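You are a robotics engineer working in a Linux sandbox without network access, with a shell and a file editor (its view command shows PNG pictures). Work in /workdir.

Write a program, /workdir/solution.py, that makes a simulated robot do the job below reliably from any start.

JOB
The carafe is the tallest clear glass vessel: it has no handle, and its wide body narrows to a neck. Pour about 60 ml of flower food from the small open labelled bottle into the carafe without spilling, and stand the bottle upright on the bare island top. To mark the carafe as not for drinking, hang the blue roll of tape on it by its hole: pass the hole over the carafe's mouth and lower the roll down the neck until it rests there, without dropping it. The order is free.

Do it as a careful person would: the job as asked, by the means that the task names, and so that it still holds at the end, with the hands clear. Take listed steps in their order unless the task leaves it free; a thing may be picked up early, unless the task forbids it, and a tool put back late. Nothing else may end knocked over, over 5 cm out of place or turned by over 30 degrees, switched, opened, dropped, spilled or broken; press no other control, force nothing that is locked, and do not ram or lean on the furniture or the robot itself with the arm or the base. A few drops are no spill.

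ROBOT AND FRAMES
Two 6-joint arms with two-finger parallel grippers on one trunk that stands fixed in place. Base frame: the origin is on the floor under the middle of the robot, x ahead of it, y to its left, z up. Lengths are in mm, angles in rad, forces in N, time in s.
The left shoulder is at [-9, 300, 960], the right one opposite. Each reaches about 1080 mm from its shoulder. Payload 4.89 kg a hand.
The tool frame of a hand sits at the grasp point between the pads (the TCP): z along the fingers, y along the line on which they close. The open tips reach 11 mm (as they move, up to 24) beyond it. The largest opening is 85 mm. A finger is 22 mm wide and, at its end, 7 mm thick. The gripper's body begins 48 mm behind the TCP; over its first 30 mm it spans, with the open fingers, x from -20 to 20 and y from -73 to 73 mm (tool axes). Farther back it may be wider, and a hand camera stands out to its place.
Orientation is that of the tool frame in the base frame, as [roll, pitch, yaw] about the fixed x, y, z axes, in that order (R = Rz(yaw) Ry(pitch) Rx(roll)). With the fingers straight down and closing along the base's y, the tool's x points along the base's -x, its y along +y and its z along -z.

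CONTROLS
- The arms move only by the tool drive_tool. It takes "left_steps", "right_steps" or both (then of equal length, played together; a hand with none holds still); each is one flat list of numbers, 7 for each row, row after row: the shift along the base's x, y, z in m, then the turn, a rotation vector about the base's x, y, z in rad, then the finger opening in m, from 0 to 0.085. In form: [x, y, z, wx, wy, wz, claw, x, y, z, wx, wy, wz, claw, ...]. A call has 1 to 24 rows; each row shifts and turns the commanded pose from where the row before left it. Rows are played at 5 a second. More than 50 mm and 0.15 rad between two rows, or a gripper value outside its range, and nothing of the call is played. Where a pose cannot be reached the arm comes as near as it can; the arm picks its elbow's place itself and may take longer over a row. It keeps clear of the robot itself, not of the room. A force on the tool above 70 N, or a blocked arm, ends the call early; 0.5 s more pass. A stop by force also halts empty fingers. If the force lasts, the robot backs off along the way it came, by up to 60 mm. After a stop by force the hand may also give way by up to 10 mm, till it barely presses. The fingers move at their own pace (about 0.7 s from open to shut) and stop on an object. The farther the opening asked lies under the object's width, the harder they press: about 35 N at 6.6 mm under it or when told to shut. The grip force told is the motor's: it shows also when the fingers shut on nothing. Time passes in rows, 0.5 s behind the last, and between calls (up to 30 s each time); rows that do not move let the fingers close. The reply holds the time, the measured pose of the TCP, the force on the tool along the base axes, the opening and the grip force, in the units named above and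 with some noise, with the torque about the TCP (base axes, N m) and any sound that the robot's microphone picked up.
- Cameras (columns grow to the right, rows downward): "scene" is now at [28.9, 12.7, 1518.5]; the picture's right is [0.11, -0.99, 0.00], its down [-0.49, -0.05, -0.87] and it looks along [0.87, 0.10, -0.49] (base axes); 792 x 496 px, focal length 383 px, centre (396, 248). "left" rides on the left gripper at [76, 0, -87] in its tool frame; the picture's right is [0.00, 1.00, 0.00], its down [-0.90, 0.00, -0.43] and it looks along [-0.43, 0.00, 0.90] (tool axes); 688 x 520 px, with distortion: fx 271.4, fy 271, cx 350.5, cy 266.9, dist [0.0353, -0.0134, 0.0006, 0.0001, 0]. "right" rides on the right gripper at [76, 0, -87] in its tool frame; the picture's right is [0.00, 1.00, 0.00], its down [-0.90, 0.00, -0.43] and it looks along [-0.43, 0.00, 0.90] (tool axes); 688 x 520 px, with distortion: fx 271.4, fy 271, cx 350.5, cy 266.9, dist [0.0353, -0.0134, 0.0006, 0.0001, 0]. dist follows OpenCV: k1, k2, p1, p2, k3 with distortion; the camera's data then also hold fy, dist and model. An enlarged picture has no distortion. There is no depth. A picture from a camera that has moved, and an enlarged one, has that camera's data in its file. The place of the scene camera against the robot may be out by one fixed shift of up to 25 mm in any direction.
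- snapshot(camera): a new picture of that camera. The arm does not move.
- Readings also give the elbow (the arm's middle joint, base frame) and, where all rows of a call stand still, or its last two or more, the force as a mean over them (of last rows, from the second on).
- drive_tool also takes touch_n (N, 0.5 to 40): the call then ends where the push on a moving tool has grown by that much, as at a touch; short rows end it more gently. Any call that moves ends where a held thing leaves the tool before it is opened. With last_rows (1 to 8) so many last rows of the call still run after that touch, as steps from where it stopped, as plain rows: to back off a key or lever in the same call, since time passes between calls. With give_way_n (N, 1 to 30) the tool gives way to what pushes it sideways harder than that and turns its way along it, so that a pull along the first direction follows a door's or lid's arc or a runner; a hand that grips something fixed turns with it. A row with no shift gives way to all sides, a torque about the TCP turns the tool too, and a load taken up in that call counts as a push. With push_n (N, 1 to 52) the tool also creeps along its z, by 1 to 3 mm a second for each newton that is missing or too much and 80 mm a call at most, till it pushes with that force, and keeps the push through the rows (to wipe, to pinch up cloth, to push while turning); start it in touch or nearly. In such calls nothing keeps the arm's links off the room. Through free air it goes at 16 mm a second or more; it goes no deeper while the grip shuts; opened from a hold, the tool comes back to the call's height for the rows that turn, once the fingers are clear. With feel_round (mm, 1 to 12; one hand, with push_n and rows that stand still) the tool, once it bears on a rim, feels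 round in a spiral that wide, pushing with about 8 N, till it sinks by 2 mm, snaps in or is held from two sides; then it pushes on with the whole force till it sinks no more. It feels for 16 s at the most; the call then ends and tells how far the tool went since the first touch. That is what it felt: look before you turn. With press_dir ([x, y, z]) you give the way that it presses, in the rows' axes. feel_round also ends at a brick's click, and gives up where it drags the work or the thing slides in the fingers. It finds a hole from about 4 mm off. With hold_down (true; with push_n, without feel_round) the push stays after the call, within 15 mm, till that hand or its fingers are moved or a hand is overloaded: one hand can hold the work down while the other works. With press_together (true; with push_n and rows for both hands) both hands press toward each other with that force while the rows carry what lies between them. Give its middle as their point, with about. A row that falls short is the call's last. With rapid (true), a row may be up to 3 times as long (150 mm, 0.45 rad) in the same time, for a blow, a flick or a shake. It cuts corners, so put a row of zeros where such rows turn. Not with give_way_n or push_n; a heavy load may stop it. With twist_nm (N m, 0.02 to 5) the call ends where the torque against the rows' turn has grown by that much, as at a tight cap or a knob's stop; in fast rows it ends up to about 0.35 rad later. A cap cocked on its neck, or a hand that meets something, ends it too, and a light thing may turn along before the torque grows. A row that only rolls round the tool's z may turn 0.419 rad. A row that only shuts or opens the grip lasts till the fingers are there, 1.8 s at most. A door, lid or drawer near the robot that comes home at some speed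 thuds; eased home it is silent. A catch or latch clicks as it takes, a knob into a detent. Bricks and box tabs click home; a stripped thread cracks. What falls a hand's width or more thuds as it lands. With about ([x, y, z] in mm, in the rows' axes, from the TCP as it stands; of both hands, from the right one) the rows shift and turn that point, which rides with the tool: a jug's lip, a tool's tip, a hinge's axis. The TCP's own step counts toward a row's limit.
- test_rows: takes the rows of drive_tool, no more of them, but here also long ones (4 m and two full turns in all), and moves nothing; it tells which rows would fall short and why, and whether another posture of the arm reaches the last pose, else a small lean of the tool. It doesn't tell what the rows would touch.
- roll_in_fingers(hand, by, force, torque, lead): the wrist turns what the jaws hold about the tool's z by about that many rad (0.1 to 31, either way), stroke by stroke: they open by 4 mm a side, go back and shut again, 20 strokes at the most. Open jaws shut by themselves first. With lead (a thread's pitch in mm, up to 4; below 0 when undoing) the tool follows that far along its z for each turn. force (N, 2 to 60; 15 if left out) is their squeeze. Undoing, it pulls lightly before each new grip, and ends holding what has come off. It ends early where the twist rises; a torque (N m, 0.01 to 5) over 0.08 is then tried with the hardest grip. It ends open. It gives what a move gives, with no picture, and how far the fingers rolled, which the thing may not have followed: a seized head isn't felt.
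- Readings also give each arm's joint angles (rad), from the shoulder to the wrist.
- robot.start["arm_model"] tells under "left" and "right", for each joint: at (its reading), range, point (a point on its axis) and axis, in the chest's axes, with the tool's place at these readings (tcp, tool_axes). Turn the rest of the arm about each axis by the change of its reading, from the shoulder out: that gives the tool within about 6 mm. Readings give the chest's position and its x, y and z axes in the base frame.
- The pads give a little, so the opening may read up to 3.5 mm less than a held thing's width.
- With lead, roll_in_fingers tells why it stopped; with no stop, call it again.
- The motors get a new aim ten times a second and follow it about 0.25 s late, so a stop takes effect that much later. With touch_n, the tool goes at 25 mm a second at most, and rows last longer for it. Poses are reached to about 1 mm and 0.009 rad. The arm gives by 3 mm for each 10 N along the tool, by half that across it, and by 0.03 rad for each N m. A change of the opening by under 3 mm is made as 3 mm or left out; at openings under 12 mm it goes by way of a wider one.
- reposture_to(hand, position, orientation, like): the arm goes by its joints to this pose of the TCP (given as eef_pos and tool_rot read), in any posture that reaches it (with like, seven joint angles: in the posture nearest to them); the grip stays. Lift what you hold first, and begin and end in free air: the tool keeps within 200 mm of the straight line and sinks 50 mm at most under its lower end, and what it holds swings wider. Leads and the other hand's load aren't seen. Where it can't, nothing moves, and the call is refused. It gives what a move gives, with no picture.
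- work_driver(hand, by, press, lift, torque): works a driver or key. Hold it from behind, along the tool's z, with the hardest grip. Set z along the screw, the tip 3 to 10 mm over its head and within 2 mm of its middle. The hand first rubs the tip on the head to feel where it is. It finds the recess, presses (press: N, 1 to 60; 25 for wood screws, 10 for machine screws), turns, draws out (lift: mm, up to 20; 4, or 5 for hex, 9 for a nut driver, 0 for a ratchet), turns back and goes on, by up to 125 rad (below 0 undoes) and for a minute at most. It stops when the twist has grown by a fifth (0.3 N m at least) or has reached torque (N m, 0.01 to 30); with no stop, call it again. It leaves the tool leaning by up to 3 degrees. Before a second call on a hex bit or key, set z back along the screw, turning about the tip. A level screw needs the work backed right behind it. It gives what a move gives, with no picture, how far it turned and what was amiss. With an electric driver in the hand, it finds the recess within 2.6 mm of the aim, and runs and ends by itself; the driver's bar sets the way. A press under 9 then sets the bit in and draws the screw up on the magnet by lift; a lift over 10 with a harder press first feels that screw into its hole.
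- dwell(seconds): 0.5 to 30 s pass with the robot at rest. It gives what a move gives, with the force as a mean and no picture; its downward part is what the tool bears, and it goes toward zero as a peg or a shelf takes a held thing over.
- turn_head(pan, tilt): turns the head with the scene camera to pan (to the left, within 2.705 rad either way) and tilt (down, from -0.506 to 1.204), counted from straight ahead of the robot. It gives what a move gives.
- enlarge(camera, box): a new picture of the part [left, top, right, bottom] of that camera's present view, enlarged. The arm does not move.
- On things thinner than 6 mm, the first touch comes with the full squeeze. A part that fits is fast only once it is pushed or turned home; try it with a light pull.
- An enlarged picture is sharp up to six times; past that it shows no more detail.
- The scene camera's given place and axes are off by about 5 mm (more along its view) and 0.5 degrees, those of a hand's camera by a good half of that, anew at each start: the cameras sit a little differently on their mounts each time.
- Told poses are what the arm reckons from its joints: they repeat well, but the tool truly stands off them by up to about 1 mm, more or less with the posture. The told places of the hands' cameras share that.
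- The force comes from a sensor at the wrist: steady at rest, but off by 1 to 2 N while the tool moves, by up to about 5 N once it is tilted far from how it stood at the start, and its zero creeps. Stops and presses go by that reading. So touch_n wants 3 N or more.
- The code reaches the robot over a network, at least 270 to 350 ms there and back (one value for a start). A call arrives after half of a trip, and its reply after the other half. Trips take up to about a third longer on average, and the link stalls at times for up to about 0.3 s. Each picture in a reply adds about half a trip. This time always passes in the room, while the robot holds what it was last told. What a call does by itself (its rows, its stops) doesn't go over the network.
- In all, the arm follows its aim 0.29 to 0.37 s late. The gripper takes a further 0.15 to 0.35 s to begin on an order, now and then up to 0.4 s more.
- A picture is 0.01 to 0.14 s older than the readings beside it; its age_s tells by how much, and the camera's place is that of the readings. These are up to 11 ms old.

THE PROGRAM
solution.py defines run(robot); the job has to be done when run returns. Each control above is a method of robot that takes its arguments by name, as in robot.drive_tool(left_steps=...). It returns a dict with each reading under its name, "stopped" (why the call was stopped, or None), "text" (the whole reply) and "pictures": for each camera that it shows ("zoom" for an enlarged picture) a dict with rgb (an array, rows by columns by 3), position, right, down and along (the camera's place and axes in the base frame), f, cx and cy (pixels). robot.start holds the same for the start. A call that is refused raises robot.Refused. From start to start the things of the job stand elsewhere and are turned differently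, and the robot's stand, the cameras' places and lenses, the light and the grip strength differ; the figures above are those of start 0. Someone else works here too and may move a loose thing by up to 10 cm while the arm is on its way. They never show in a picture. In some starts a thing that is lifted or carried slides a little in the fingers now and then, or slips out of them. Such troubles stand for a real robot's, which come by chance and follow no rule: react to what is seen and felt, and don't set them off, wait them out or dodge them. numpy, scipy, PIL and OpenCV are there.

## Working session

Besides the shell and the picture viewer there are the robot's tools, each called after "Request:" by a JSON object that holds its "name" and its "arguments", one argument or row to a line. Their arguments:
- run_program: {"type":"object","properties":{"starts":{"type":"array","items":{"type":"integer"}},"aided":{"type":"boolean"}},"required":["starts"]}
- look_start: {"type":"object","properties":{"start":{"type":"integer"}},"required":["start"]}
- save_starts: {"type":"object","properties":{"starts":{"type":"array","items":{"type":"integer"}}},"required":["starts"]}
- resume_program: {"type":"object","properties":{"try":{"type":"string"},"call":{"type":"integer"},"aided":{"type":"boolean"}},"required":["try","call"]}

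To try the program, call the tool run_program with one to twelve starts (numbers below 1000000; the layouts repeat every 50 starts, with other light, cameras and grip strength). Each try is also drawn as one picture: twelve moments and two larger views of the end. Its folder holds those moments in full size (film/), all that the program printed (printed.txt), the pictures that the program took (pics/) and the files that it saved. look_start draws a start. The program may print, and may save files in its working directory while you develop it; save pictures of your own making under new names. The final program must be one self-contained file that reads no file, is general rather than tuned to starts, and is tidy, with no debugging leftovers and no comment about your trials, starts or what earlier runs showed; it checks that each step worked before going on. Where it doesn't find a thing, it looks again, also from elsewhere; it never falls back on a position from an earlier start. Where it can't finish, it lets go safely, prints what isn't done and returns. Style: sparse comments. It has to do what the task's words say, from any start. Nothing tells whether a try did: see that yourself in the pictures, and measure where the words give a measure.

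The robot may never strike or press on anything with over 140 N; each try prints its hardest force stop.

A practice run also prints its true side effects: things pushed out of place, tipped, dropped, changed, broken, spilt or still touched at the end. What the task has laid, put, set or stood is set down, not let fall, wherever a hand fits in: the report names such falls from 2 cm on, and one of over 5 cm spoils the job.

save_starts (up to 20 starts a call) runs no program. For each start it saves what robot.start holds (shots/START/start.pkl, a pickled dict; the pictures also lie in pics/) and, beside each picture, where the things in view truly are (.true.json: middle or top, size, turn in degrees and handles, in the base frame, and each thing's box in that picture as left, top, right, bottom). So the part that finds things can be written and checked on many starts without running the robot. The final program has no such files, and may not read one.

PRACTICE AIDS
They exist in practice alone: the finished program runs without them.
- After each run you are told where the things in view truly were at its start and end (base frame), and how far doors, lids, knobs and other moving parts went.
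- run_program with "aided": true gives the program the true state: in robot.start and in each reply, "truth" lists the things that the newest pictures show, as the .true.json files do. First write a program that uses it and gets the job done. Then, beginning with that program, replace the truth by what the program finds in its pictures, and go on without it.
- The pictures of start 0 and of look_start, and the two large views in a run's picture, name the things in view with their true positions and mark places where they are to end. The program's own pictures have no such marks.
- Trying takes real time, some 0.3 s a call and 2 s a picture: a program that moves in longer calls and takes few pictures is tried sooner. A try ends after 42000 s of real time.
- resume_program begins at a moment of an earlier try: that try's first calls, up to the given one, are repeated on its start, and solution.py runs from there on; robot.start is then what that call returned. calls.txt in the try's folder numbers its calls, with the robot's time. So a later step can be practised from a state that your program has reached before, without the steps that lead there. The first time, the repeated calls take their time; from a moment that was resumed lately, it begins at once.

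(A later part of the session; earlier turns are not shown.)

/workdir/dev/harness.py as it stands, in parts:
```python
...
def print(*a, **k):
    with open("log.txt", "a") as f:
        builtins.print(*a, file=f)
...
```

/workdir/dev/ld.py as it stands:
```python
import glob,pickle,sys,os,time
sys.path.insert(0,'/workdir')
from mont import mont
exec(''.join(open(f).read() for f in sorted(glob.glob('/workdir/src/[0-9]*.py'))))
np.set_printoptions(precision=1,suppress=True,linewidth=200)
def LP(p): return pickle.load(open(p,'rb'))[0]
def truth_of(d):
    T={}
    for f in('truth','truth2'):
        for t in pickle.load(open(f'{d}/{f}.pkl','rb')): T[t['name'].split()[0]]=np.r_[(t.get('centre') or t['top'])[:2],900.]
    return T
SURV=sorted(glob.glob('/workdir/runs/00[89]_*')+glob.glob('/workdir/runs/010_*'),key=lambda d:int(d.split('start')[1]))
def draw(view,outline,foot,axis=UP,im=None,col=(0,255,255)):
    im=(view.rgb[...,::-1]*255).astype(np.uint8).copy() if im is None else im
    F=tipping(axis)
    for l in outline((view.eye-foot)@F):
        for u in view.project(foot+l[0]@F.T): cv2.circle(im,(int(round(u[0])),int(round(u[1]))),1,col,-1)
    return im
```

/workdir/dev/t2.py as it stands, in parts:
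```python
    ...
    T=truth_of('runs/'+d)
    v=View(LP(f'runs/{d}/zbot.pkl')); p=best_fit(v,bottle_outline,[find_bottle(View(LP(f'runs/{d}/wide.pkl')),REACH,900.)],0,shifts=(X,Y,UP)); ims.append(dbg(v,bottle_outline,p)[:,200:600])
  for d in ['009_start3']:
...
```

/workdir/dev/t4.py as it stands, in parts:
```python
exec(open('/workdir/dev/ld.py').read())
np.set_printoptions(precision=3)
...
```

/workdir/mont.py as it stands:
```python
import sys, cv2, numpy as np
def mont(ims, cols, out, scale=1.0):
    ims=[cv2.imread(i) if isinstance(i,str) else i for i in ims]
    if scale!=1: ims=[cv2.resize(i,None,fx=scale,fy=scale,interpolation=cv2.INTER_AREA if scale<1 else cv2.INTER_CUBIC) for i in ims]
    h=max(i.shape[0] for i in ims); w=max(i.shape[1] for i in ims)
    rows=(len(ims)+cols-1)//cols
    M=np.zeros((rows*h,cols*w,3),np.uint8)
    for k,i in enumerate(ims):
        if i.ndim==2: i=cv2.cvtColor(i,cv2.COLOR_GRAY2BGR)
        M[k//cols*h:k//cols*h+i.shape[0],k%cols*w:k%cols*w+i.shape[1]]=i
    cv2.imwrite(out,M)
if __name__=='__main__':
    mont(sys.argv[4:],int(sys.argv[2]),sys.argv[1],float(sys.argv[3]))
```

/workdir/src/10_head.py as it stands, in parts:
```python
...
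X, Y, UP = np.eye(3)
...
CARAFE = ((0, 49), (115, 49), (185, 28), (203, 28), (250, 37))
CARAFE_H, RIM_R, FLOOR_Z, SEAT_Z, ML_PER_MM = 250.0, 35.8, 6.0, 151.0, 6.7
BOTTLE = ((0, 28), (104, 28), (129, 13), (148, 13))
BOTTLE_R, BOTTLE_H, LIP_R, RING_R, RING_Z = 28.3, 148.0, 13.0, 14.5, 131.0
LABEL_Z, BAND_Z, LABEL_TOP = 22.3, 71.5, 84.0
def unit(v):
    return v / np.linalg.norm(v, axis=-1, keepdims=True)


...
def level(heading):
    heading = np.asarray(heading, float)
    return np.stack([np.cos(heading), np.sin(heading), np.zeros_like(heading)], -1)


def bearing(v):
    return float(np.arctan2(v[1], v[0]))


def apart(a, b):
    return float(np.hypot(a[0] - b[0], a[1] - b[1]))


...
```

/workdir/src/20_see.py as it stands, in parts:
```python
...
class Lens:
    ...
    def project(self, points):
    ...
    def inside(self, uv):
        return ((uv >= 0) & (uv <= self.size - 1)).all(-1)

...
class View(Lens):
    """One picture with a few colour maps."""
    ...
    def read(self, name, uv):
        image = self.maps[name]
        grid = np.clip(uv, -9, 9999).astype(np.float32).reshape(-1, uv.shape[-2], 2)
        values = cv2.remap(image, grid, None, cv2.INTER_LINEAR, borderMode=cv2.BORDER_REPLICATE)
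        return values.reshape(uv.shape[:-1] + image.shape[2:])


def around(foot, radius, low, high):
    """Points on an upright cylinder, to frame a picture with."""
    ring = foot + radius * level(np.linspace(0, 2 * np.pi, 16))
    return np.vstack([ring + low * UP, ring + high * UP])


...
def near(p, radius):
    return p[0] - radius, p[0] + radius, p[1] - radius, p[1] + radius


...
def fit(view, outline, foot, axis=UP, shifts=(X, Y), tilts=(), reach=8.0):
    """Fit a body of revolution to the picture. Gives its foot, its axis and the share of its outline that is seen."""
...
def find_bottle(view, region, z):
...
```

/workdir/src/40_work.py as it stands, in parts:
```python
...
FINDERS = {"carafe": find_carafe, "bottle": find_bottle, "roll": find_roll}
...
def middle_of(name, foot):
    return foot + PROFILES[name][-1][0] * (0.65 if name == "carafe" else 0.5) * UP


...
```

```bash
cd /workdir; grep -v "picture" runs/018_start0/log.txt | sed -n '8,200p' | cut -c1-170
```

```text
   note bottle [ 773.12 -362.13  900.  ] 4.0
   note carafe [ 710.55 -126.42  900.  ] 4.0
   note roll [762.92 126.38 900.  ] 4.0
   note roll [764.28 124.79 900.  ] 4.0
   note roll [764.33 124.83 900.  ] 4.0
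  [21] stopped: stopped in row 9 (left hand): the force on the tool changed by as much as was asked; the commanded pose now lies on the row's line, as far along as th
touch True 899.9629721604862
      truth masking tape [764.0, 125.0, 913.0] 0 t 44.9
   in hand roll 0.74 [  0.14 -44.79  26.55] [  0.47   0.35 -57.29] 19.3
      truth masking tape [764.0, 125.0, 942.0] 0 t 47.5
      truth masking tape [622.0, 140.0, 943.0] 0 t 50.4
   in hand roll 0.74 [  0.35 -44.72  26.21] [  0.43   0.38 -57.29] 19.3
      truth masking tape [623.0, 140.0, 916.0] 0 t 53.2
  [29] stopped: stopped in row 6 (left hand): the force on the tool changed by as much as was asked; the commanded pose now lies on the row's line, as far along as th
      truth masking tape [623.0, 140.0, 913.0] 0 t 55.2
   in hand roll 0.76 [  0.65 -44.88  26.61] [  0.49   0.26 -57.29] 19.3
   note roll [622.35 140.05 899.96] 2.0
      truth masking tape [623.0, 140.0, 912.0] 0 t 57.8
edge [600.   139.03 900.  ] [ 1. -0.  0.]
   on the edge [0.49 0.4  1.85] 1.0
   on the edge [0.38 0.32 1.74] 1.0
      truth masking tape [623.0, 140.0, 913.0] 0 t 82.7
   in hand roll 0.96 [  0.09 -10.53  67.93] [-0.31 57.29  0.  ] 25.2
      truth masking tape [622.0, 140.0, 938.0] 0 t 85.4
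      truth masking tape [623.0, 140.0, 938.0] 0 t 85.4
   in hand roll 0.96 [  0.06 -10.36  67.91] [-0.33 57.29 -0.02] 25.2
      truth masking tape [598.0, -62.0, 1193.0] 0 t 89.8
      truth masking tape [598.0, -61.0, 1193.0] 0 t 89.8
   in hand roll 0.95 [ -0.17 -11.04  67.79] [-0.28 57.3   0.  ] 25.2
rim (array([ 711.91, -126.14,  898.25]), array([0., 0., 1.]), 1.0)
      truth masking tape [712.0, -127.0, 1179.0] 0 t 97.1
      truth masking tape [712.0, -127.0, 1166.0] 1 t 98.9
hover offset [ -1.31   0.54 253.41] kin [ -0.72  -0.21 253.41] rim [ 0.1  -0.11  0.  ] F [ 9.8 -0.2 -0.2] [0.07, 0.25, -0.6]
== offset [0. 0. 0.]
      truth masking tape [713.0, -127.0, 1166.0] 1 t 100.9
      truth masking tape [713.0, -127.0, 1167.0] 1 t 102.3
before offset [  0.49  -0.14 253.51] kin [  1.18  -0.91 253.51] rim [ 0.07 -0.1   0.  ] F [ 9.6  0.  -0.3] [0.06, 0.25, -0.61]
      truth masking tape [713.0, -127.0, 1155.0] 1 t 106.5
down False offset [ -0.02  -0.16 241.61] kin [  0.78  -0.91 241.61] rim [ 0.21 -0.22  0.  ] F [10.1 -0.2  0. ] [0.08, 0.28, -0.61]
   in hand roll 0.96 [  0.33 -10.8   67.72] [-0.28 57.3   0.09] 25.2
      truth masking tape [713.0, -127.0, 1167.0] 1 t 110.2
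== offset [ 1.3  -0.75  0.  ]
      truth masking tape [714.0, -128.0, 1167.0] 1 t 111.6
before offset [  1.06  -1.06 253.41] kin [  1.68  -1.81 253.41] rim [ 0.09 -0.11  0.  ] F [ 9.9  0.2 -0.4] [0.04, 0.24, -0.65]
  [63] stopped: stopped in row 8 (left hand): the force on the tool changed by as much as was asked; the commanded pose now lies on the row's line, as far along as th
      truth masking tape [715.0, -128.0, 1163.0] 0 t 116.1
down True offset [  1.8   -0.2  249.45] kin [  2.61  -1.09 249.45] rim [ 0.04 -0.06  0.  ] F [10.2  0.1  1.2] [-0.02, 0.22, -0.65]
   in hand roll 0.95 [  0.28 -10.69  67.63] [-0.25 57.3   0.12] 25.2
      truth masking tape [714.0, -128.0, 1166.0] 1 t 119.0
== offset [-1.3   0.75 -0.  ]
      truth masking tape [712.0, -127.0, 1167.0] 1 t 120.6
before offset [ -1.2    0.78 253.57] kin [ -0.32   0.04 253.57] rim [ 0.09 -0.02  0.  ] F [ 9.6 -0.3 -0.1] [0.07, 0.27, -0.58]
  [70] stopped: stopped in row 8 (left hand): the force on the tool changed by as much as was asked; the commanded pose now lies on the row's line, as far along as th
      truth masking tape [711.0, -127.0, 1163.0] 1 t 125.0
down True offset [ -2.07   0.76 249.74] kin [ -1.28  -0.09 249.74] rim [-0.04  0.03  0.  ] F [ 9.7 -0.9  0.1] [0.0, 0.16, -0.51]
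   in hand roll 0.96 [  0.36 -11.18  67.72] [-0.28 57.3   0.08] 25.2
      truth masking tape [712.0, -127.0, 1165.0] 1 t 127.9
== offset [0.75 1.3  0.  ]
      truth masking tape [713.0, -126.0, 1166.0] 1 t 129.5
before offset [  0.65   1.62 253.1 ] kin [  1.31   0.82 253.1 ] rim [ 0.08 -0.04  0.  ] F [ 9.8 -0.3 -0.6] [0.04, 0.22, -0.58]
  [77] stopped: stopped in row 8 (left hand): the force on the tool changed by as much as was asked; the commanded pose now lies on the row's line, as far along as th
      truth masking tape [714.0, -126.0, 1163.0] 0 t 133.9
down True offset [  0.6    1.61 249.41] kin [  1.42   0.86 249.41] rim [0.01 0.09 0.  ] F [10.2 -0.5  1.7] [-0.1, 0.14, -0.56]
   in hand roll 0.96 [ -0.05 -10.68  67.61] [-0.32 57.29  0.13] 25.2
      truth masking tape [713.0, -126.0, 1167.0] 1 t 136.8
== offset [ 2.17 -1.25  0.  ]
      truth masking tape [715.0, -129.0, 1167.0] 1 t 138.4
before offset [  1.7   -1.6  253.81] kin [  2.43  -2.39 253.81] rim [ 0.14 -0.16  0.  ] F [ 9.3  0.  -0.8] [0.01, 0.18, -0.59]
  [84] stopped: stopped in row 7 (left hand): the force on the tool changed by as much as was asked; the commanded pose now lies on the row's line, as far along as th
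      truth masking tape [715.0, -129.0, 1163.0] 1 t 142.8
down True offset [  1.67  -1.66 249.27] kin [  2.46  -2.36 249.27] rim [ 0.07 -0.18  0.  ] F [9.8 0.5 1.5] [0.02, 0.22, -0.67]
   in hand roll 0.96 [  0.38 -10.37  67.62] [-0.28 57.3   0.04] 25.2
      truth masking tape [716.0, -128.0, 1166.0] 1 t 145.7
== offset [-2.17  1.25 -0.  ]
      truth masking tape [711.0, -126.0, 1166.0] 1 t 147.5
before offset [ -2.3    1.08 253.21] kin [ -1.63   0.47 253.21] rim [ 0.01 -0.    0.  ] F [10.  -0.4 -0.2] [0.07, 0.26, -0.6]
  [91] stopped: stopped in row 8 (left hand): the force on the tool changed by as much as was asked; the commanded pose now lies on the row's line, as far along as th
      truth masking tape [711.0, -126.0, 1162.0] 0 t 152.0
down True offset [ -2.43   1.02 249.35] kin [ -1.4    0.21 249.35] rim [-0.03 -0.    0.  ] F [10.2 -0.6  2.4] [-0.05, 0.12, -0.57]
   in hand roll 0.95 [  0.22 -11.07  67.44] [-0.21 57.3   0.08] 24.8
      truth masking tape [711.0, -125.0, 1166.0] 1 t 155.0
== offset [1.25 2.16 0.  ]
      truth masking tape [713.0, -125.0, 1166.0] 1 t 156.6
      truth masking tape [714.0, -125.0, 1166.0] 1 t 158.0
before offset [  1.11   2.13 253.27] kin [  1.73   1.66 253.27] rim [ 0.08 -0.01  0.  ] F [ 9.2 -0.3 -0.4] [0.05, 0.24, -0.55]
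  [98] stopped: stopped in row 8 (left hand): the force on the tool changed by as much as was asked; the commanded pose now lies on the row's line, as far along as th
      truth masking tape [714.0, -125.0, 1163.0] 0 t 161.0
down True offset [  1.15   2.37 249.44] kin [  2.08   1.56 249.44] rim [0.08 0.05 0.  ] F [ 9.5 -0.1  1.1] [0.0, 0.24, -0.57]
   in hand roll 0.95 [  0.08 -10.61  67.55] [-0.23 57.3   0.12] 24.8
      truth masking tape [714.0, -125.0, 1166.0] 1 t 163.9
== offset [-3.46  2.   -0.  ]
      truth masking tape [709.0, -126.0, 1166.0] 1 t 165.7
before offset [ -3.89   1.5  253.07] kin [ -3.14   0.7  253.07] rim [0.04 0.02 0.  ] F [10.  -0.3 -0.5] [0.04, 0.22, -0.6]
  [105] stopped: stopped in row 8 (left hand): the force on the tool changed by as much as was asked; the commanded pose now lies on the row's line, as far along as th
      truth masking tape [709.0, -125.0, 1163.0] 0 t 170.2
down True offset [ -3.61   2.78 249.51] kin [ -2.7    2.1  249.51] rim [-0.02  0.03  0.  ] F [10.   0.1  2.1] [-0.1, 0.14, -0.65]
   in hand roll 0.96 [  0.01 -10.82  67.71] [-0.09 57.3   0.08] 24.8
      truth masking tape [709.0, -126.0, 1166.0] 1 t 173.1
```

```bash
cd /workdir; python3 mont.py v/m.png 3 0.75 runs/007_start0/my_l0.png runs/007_start0/my_lb88.png runs/007_start0/my_lb89.png runs/007_start0/my_lb90.png runs/007_start0/my_la93.png runs/007_start0/my_lb93.png; cat dev/r4.py
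```

```text
import sys,json; sys.path.insert(0,'/workdir'); sys.path.insert(0,'/workdir/dev')
from base import *; from mont import mont; from r2 import unwrap
def LP(path):
    P={k:(np.array(v) if isinstance(v,list) else v) for k,v in json.load(open(path+'.json')).items()}; P['rgb']=cv2.imread(path+'.png')[...,::-1].copy(); return P
def ray(P,u,v):
    return unit(P['along']+(u-P['cx'])/P['f']*P['right']+(v-P['cy'])/P['f']*P['down'])
if __name__=='__main__':
    L=lambda n,r='007': pickle.load(open(f'runs/{r}_start0/{n}.pkl','rb'))[0]
    B=np.array([775,-363.]); C=np.array([713,-127.])
    P=LP('runs/003_start0/pics/002_zoom')
    # bottle place as this camera sees it, from the neck ring
    d=ray(P,439,129.5); c=P['position']+d*(1031-P['position'][2])/d[2]; print(c)
    Q=L('botend2'); d=ray(Q,330.5,360); c2=Q['position']+d*(1031-Q['position'][2])/d[2]; print(c2)
    a=unwrap(P,c,28,(30,90),k=10,back=True); b=unwrap(Q,c2,28,(30,90),k=10,back=True)
    e=cv2.resize(L('lb93')['rgb'][190:310,110:230,::-1],None,fx=5,fy=5,interpolation=cv2.INTER_CUBIC)
    f=cv2.resize(L('botz1','004')['rgb'][40:190,190:290,::-1],None,fx=4,fy=4,interpolation=cv2.INTER_CUBIC)
    cv2.imwrite('v/a.png',np.hstack([a,b,e,np.clip(f*1.6,0,255).astype(np.uint8)])); print(L('lb93')['f'],L('botz1','004')['f'])
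```

View /workdir/v/m.png

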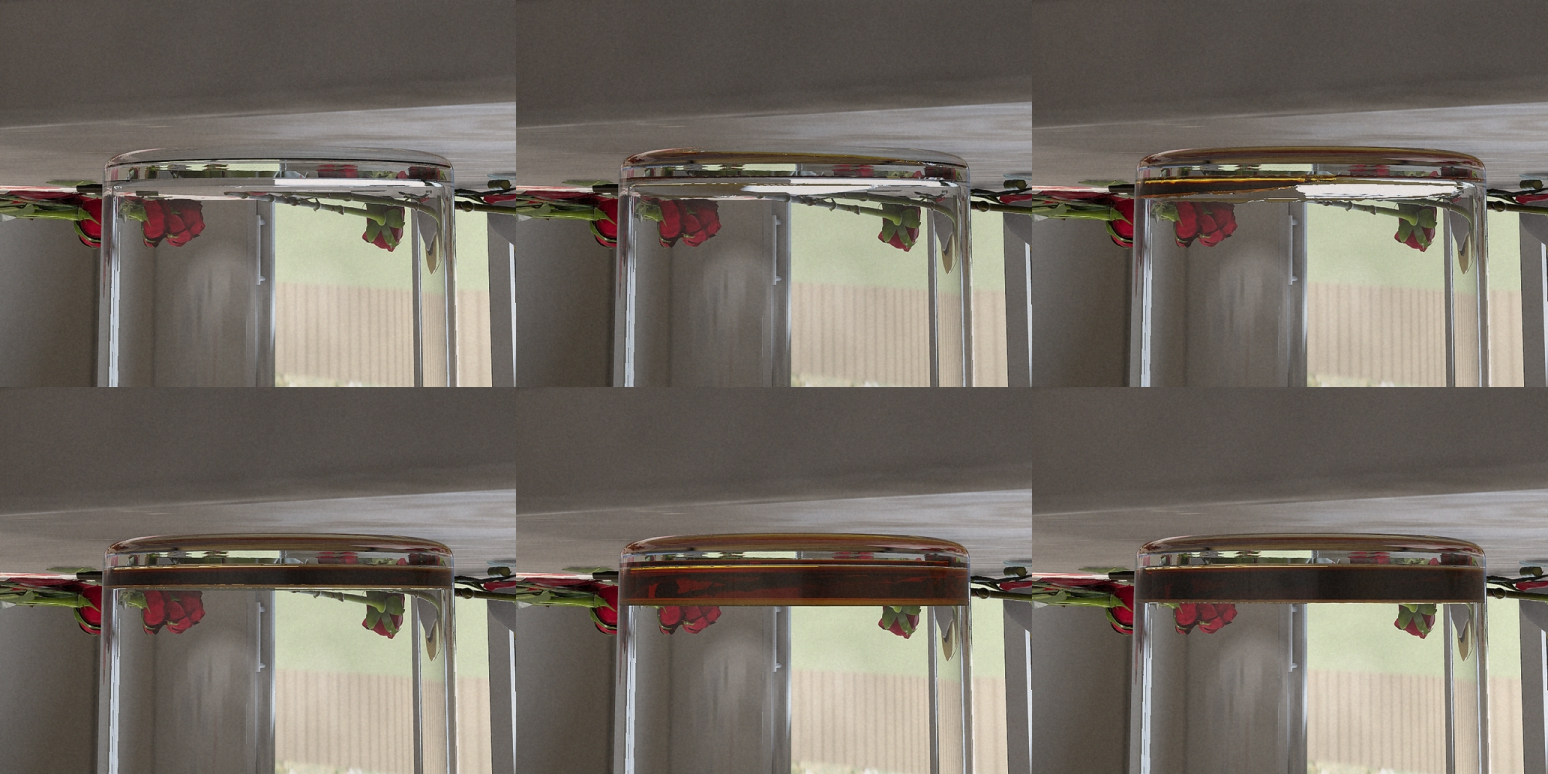

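```bash
cd /workdir; cat > dev/t5.py <<'EOF'
exec(open('/workdir/dev/ld.py').read())
ims=[]
def back(view,foot,R=27.):
    away=bearing(foot-view.eye); z=np.arange(110,30,-0.25); a=np.linspace(-0.9,0.9,130)
    P=foot+R*level(away+a)[None]+z[:,None,None]*UP
    im=(np.clip(view.read('rgb',view.project(P))*1.4,0,1)[...,::-1]*255).astype(np.uint8).copy()
    for h in range(40,110,10): cv2.line(im,(0,(110-h)*4),(8,(110-h)*4),(0,255,255),1); cv2.putText(im,str(h),(9,(110-h)*4+4),0,.35,(0,255,255),1)
    return im
for d in SURV:
    T=truth_of(d); v=View(LP(d+'/zbot.pkl')); f=find_bottle(v,near(T['bottle'],60),900.)
    if f is None: continue
    f=fit(v,bottle_outline,f,shifts=(X,Y,UP),reach=4)[0]
    im=back(v,f); cv2.putText(im,d.split('start')[1],(90,20),0,.7,(0,255,255),2); ims.append(im)
v=View(LP('/workdir/runs/018_start0/p007.pkl')); f=fit(v,bottle_outline,[773,-362,900.],shifts=(X,Y,UP)); print(f); ims.append(back(v,f[0]))
mont(ims,13,'/workdir/v/m.png',1)
EOF
python3 dev/t5.py
```

```text
(array([ 772.5, -364.5,  902.7]), array([0., 0., 1.]), 0.8672255873680115)
```

View /workdir/v/m.png

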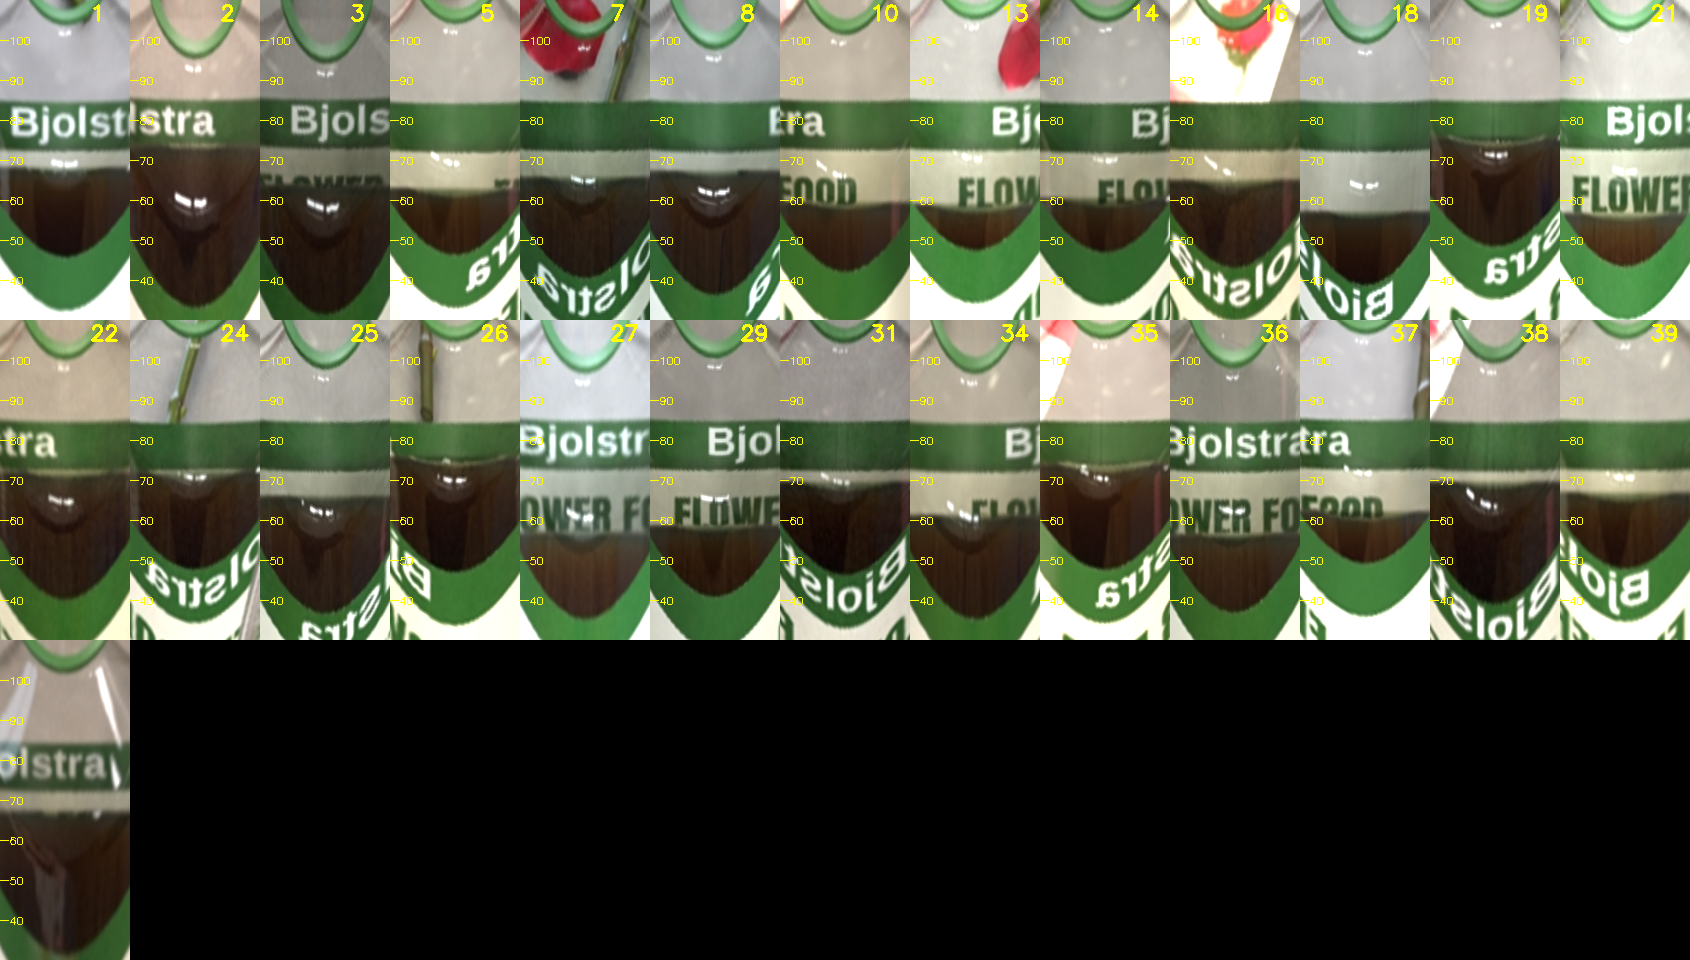

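```bash
cd /workdir; cat > src/25_gauge.py <<'EOF'
def wall_colours(view, foot, radius, heights, half):
    """The picture unrolled over a vessel's near wall (or its far wall, for a radius below zero), a row for each height."""
    out = level(bearing(view.eye - foot) + np.linspace(-half, half, 60))
    return view.read("rgb", view.project(foot + radius * out + heights[:, None, None] * UP))


def bottle_fill(view, foot):
    """Millilitres in the bottle, from where the dark liquid meets the inside of the label. None if that is not seen."""
    heights = np.arange(44, LABEL_TOP + 2, 0.25)
    green = np.percentile(wall_colours(view, foot, -BORE_R, heights, 0.55)[..., 1], 70, axis=1)
    light = np.log(green + 0.03)
    rise = ndimage.gaussian_filter1d(light, 3, order=1) * 7.5
    below = np.array([light[max(i - 24, 0):max(i - 6, 1)].max() for i in range(len(light))])
    score = np.minimum(rise, np.roll(light, -6) - below)[8:-8]
    if score.max() < 0.25:
        return None
    return float(np.pi * BORE_R ** 2 * (heights[8 + np.argmax(score)] - 2) / 1000)


def carafe_fill(empty, view, foot):
    """Millilitres in the carafe, from the dark band that has come up at its bottom, seen edge on.

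    Also gives how much of the band's width is dark: less than about 30 ml lie in puddles.
    """
    step = 0.1
    heights = np.arange(-4, 42, step)
    before, after = (wall_colours(v, foot, CARAFE[0][1] - 1.5, heights, 0.8)[..., 1] for v in (empty, view))
    after = after * np.median(before[-90:] / np.maximum(after[-90:], 0.01))
    dark = ndimage.uniform_filter1d(after, 15, axis=0)[40:200].min(0)
    lit = np.maximum(before - dark, 0.02)
    passed = (np.clip((after - dark) / lit, 0, 1.2) * lit).sum(1) / lit.sum(1)
    gain = np.r_[0, np.cumsum(0.5 - passed)]
    high, low = np.unravel_index(np.argmax(np.tril(gain[:, None] - gain[:180])), (len(gain), 180))
    return (high - low) * step * ML_PER_MM, heights[low], passed


EOF
sed -i 's/^BOTTLE_R, BOTTLE_H, LIP_R, RING_R, RING_Z = 28.3, 148.0/BOTTLE_R, BORE_R, BOTTLE_H, LIP_R, RING_R, RING_Z = 28.3, 27.0, 148.0/' src/10_head.py
cat > dev/t6.py <<'EOF'
exec(open('/workdir/dev/ld.py').read())
import matplotlib; matplotlib.use('Agg'); import matplotlib.pyplot as plt
for d in SURV:
    T=truth_of(d); v=View(LP(d+'/zbot.pkl')); f=find_bottle(v,near(T['bottle'],60),900.)
    if f is None: continue
    f=fit(v,bottle_outline,f,shifts=(X,Y,UP),reach=4)[0]; m=bottle_fill(v,f)
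    print(d.split('start')[1],m and round(m/2.29+2,1),end=' | ')
print()
e=View(LP('/workdir/runs/007_start0/l0.pkl'))
for n in 'lb84 lb87 lb88 lb89 lb90 lb91 lb92 la93 lb93 lzend lzend2'.split():
    m,z,p=carafe_fill(e,View(LP(f'/workdir/runs/007_start0/{n}.pkl')),np.array([713,-127,900.])); print(n,round(m,1),round(z,1)); plt.plot(np.arange(-4,42,.1),p,label=n)
plt.legend(); plt.gcf().set_size_inches(14,6); plt.savefig('/workdir/v/m.png')
res={}
for d in SURV:
    T=truth_of(d)
    for cam in('left','right','zbot','zcar'):
        v=View(LP(d+f'/{cam}.pkl'))
        for n,o in(('roll',roll_outline),('bottle',bottle_outline),('carafe',carafe_outline)):
            if not v.inside(v.project(around(T[n],50,0,140))).all() : continue
            f=FINDERS[n](v,near(T[n],50),900.)
            if f is None: continue
            g=fit(v,o,f,shifts=(X,Y,UP),reach=4); ray=middle_of(n,T[n])-v.eye
            res.setdefault((n,cam[0]=='z'),[]).append([(g[0]-T[n])@unit(ray)/np.linalg.norm(ray)*100,apart(f,T[n]),apart(g[0],T[n]),apart((f+g[0])/2,T[n]),g[2]])
for k,r in res.items(): r=np.array(r); print(k,len(r),'range%% %.2f+-%.2f'%(np.median(r[:,0]),r[:,0].std()),'err slid/free/half',np.sqrt((r[:,1:4]**2).mean(0)),'seen',r[:,4].min().round(2))
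EOF
python3 dev/t6.py
```

```text
Traceback (most recent call last):
  File "/workdir/dev/t6.py", line 2, in <module>
    import matplotlib; matplotlib.use('Agg'); import matplotlib.pyplot as plt
    ^^^^^^^^^^^^^^^^^
ModuleNotFoundError: No module named 'matplotlib'
```

View /workdir/v/m.png

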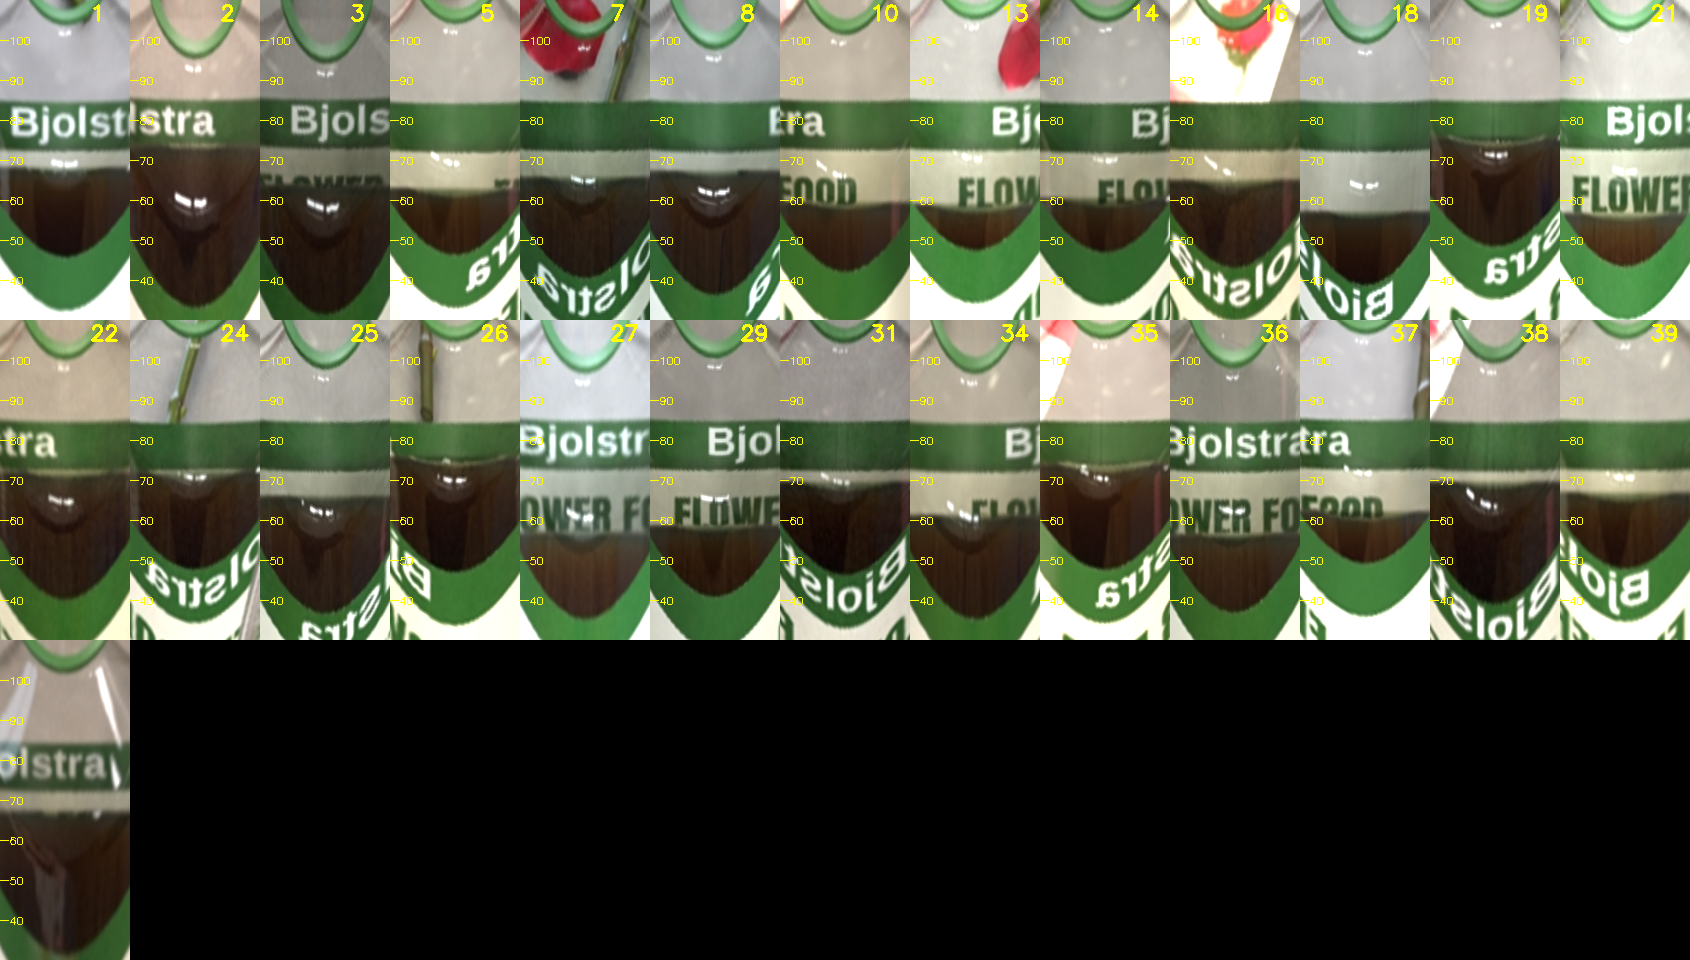

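```bash
cd /workdir; cat >> dev/ld.py <<'EOF'
def strip(views,foot,prof=None,tag=''):
    h=np.arange(-4,42,.1); parts=[cv2.resize((np.clip(wall_colours(v,foot,47.5,h,.8)*1.3,0,1)[::-1,:,::-1]*255).astype(np.uint8),(90,len(h))) for v in views]
    g=np.full((len(h),70,3),255,np.uint8); cv2.line(g,(30,0),(30,len(h)),(200,200,200))
    if prof is not None: cv2.polylines(g,[np.c_[5+50*prof,np.arange(len(h))[::-1]].astype(np.int32)],False,(0,0,255),1)
    for z in range(0,42,5): cv2.putText(g,str(z),(52,int((42-z)*10)+4),0,.35,(0,0,0),1)
    im=np.hstack(parts+[g]); cv2.putText(im,tag,(2,16),0,.5,(0,255,255),2); return im
EOF
sed -i '/import matplotlib/d; s/; plt.plot.*$/; ims.append(strip([View(LP(f"\/workdir\/runs\/007_start0\/{n}.pkl"))],np.array([713,-127,900.]),p,n))/; s/^plt.legend.*$/mont(ims,11,"\/workdir\/v\/m.png",1)/; s/^e=View/ims=[]; e=View/' dev/t6.py; python3 dev/t6.py
```

```text
1 67.5 | 2 58.8 | 3 57.5 | 5 61.8 | 7 64.8 | 8 61.0 | 10 58.8 | 13 57.5 | 14 60.0 | 16 83.8 | 18 56.5 | 19 70.3 | 21 55.5 | 22 64.0 | 24 70.0 | 25 65.5 | 26 68.8 | 27 56.3 | 29 57.8 | 31 68.3 | 34 61.0 | 35 72.0 | 36 56.0 | 37 61.8 | 38 68.8 | 39 65.8 | 
lb84 0.7 3.7
lb87 6.0 3.8
lb88 14.7 2.6
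lb89 23.4 1.4
lb90 30.8 8.6
lb91 38.9 8.6
lb92 46.2 8.6
la93 73.7 7.0
lb93 56.3 8.6
lzend 57.0 8.6
lzend2 57.6 8.5Traceback (most recent call last):
  File "/workdir/dev/t6.py", line 18, in <module>
    if not v.inside(v.project(around(T[n],50,0,140))).all() : continue
                                     ~^^^
KeyError: 'roll'
```

View /workdir/v/m.png

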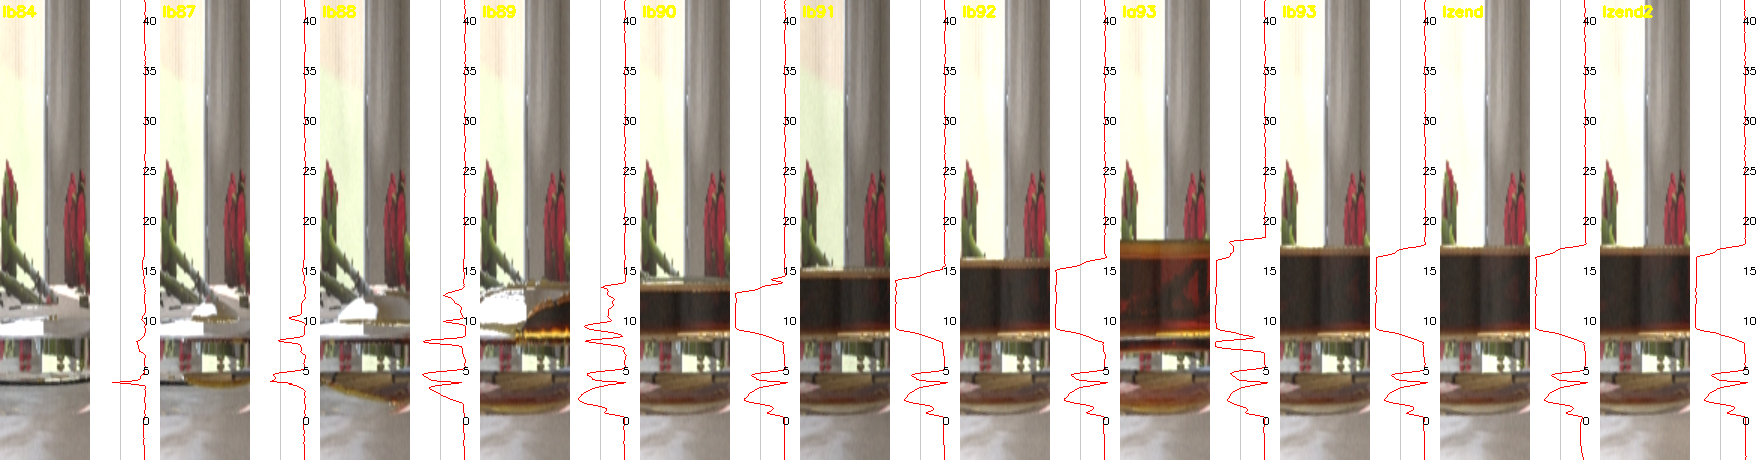

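```bash
cd /workdir; python3 - <<'EOF'
s=open('src/25_gauge.py').read()
a=s.index('    heights = np.arange(44'); b=s.index('def carafe_fill')
s=s[:a]+'''    ray = foot + LABEL_TOP * UP - view.eye
    lowest = LABEL_TOP + 1.55 * BORE_R * ray[2] / np.hypot(ray[0], ray[1])
    heights = np.arange(max(lowest, 10), LABEL_TOP - 1, 0.25)
    colours = wall_colours(view, foot, -BORE_R, heights, 0.75)
    pale = np.median(colours[..., 1] - 0.7 * colours[..., 0], axis=1)
    if len(pale) < 40:
        return None
    dark, light = np.percentile(pale, 8), np.median(pale[-24:])
    wet = np.argmax(np.cumsum(np.clip((dark + 0.4 * (light - dark) - pale) / (light - dark + 1e-6), -0.2, 0.2)))
    if light - dark < 0.04 or wet < 6:
        return None
    return float(np.pi * BORE_R ** 2 * (heights[wet] - 2) / 1000)


'''+s[b:]
open('src/25_gauge.py','w').write(s)
s=open('dev/ld.py').read()
s=s.replace("    return T\n","    T['roll']=T['masking']\n    return T\n",1)
open('dev/ld.py','w').write(s)
s=open('dev/t6.py').read()
s=s.replace("ims=[]; e=View","""for p,f0 in(('018_start0/p007',[773,-362,900.]),('007_start0/botend2',[775,-363,900.])):
    v=View(LP(f'/workdir/runs/{p}.pkl')); f=fit(v,bottle_outline,f0,shifts=(X,Y,UP)); print(f,bottle_fill(v,f[0]))
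ims=[]; e=View""").replace("print(n,round(m,1),round(z,1)); ","")
open('dev/t6.py','w').write(s)
EOF
python3 dev/t6.py
```

```text
1 67.5 | 2 72.9 | 3 63.5 | 5 61.6 | 7 64.5 | 8 66.8 | 10 58.6 | 13 65.0 | 14 60.5 | 16 63.7 | 18 56.7 | 19 73.7 | 21 65.3 | 22 71.0 | 24 70.4 | 25 65.2 | 26 73.9 | 27 57.0 | 29 58.0 | 31 68.0 | 34 60.4 | 35 72.3 | 36 56.4 | 37 62.2 | 38 68.3 | 39 65.3 | 
(array([ 772.5, -364.5,  902.7]), array([0., 0., 1.]), 0.8672255873680115) 146.7559829823632
(array([ 773.9, -364.2,  902.5]), array([0., 0., 1.]), 0.8339160680770874) 90.14275796993654
('roll', False) 56 range% 0.03+-0.88 err slid/free/half [5.4 5.3 4.5] seen 0.52
('carafe', False) 42 range% 0.13+-1.53 err slid/free/half [4.7 7.2 4.9] seen 0.52
('bottle', False) 26 range% -0.77+-0.89 err slid/free/half [5.3 6.4 5.2] seen 0.55
('bottle', True) 38 range% -0.82+-1.08 err slid/free/half [17.3 16.6 16.3] seen 0.63
('carafe', True) 24 range% -0.26+-1.78 err slid/free/half [17.3 18.3 16.5] seen 0.47
('roll', True) 8 range% 0.72+-0.88 err slid/free/half [15.6 14.  14.2] seen 0.86
```

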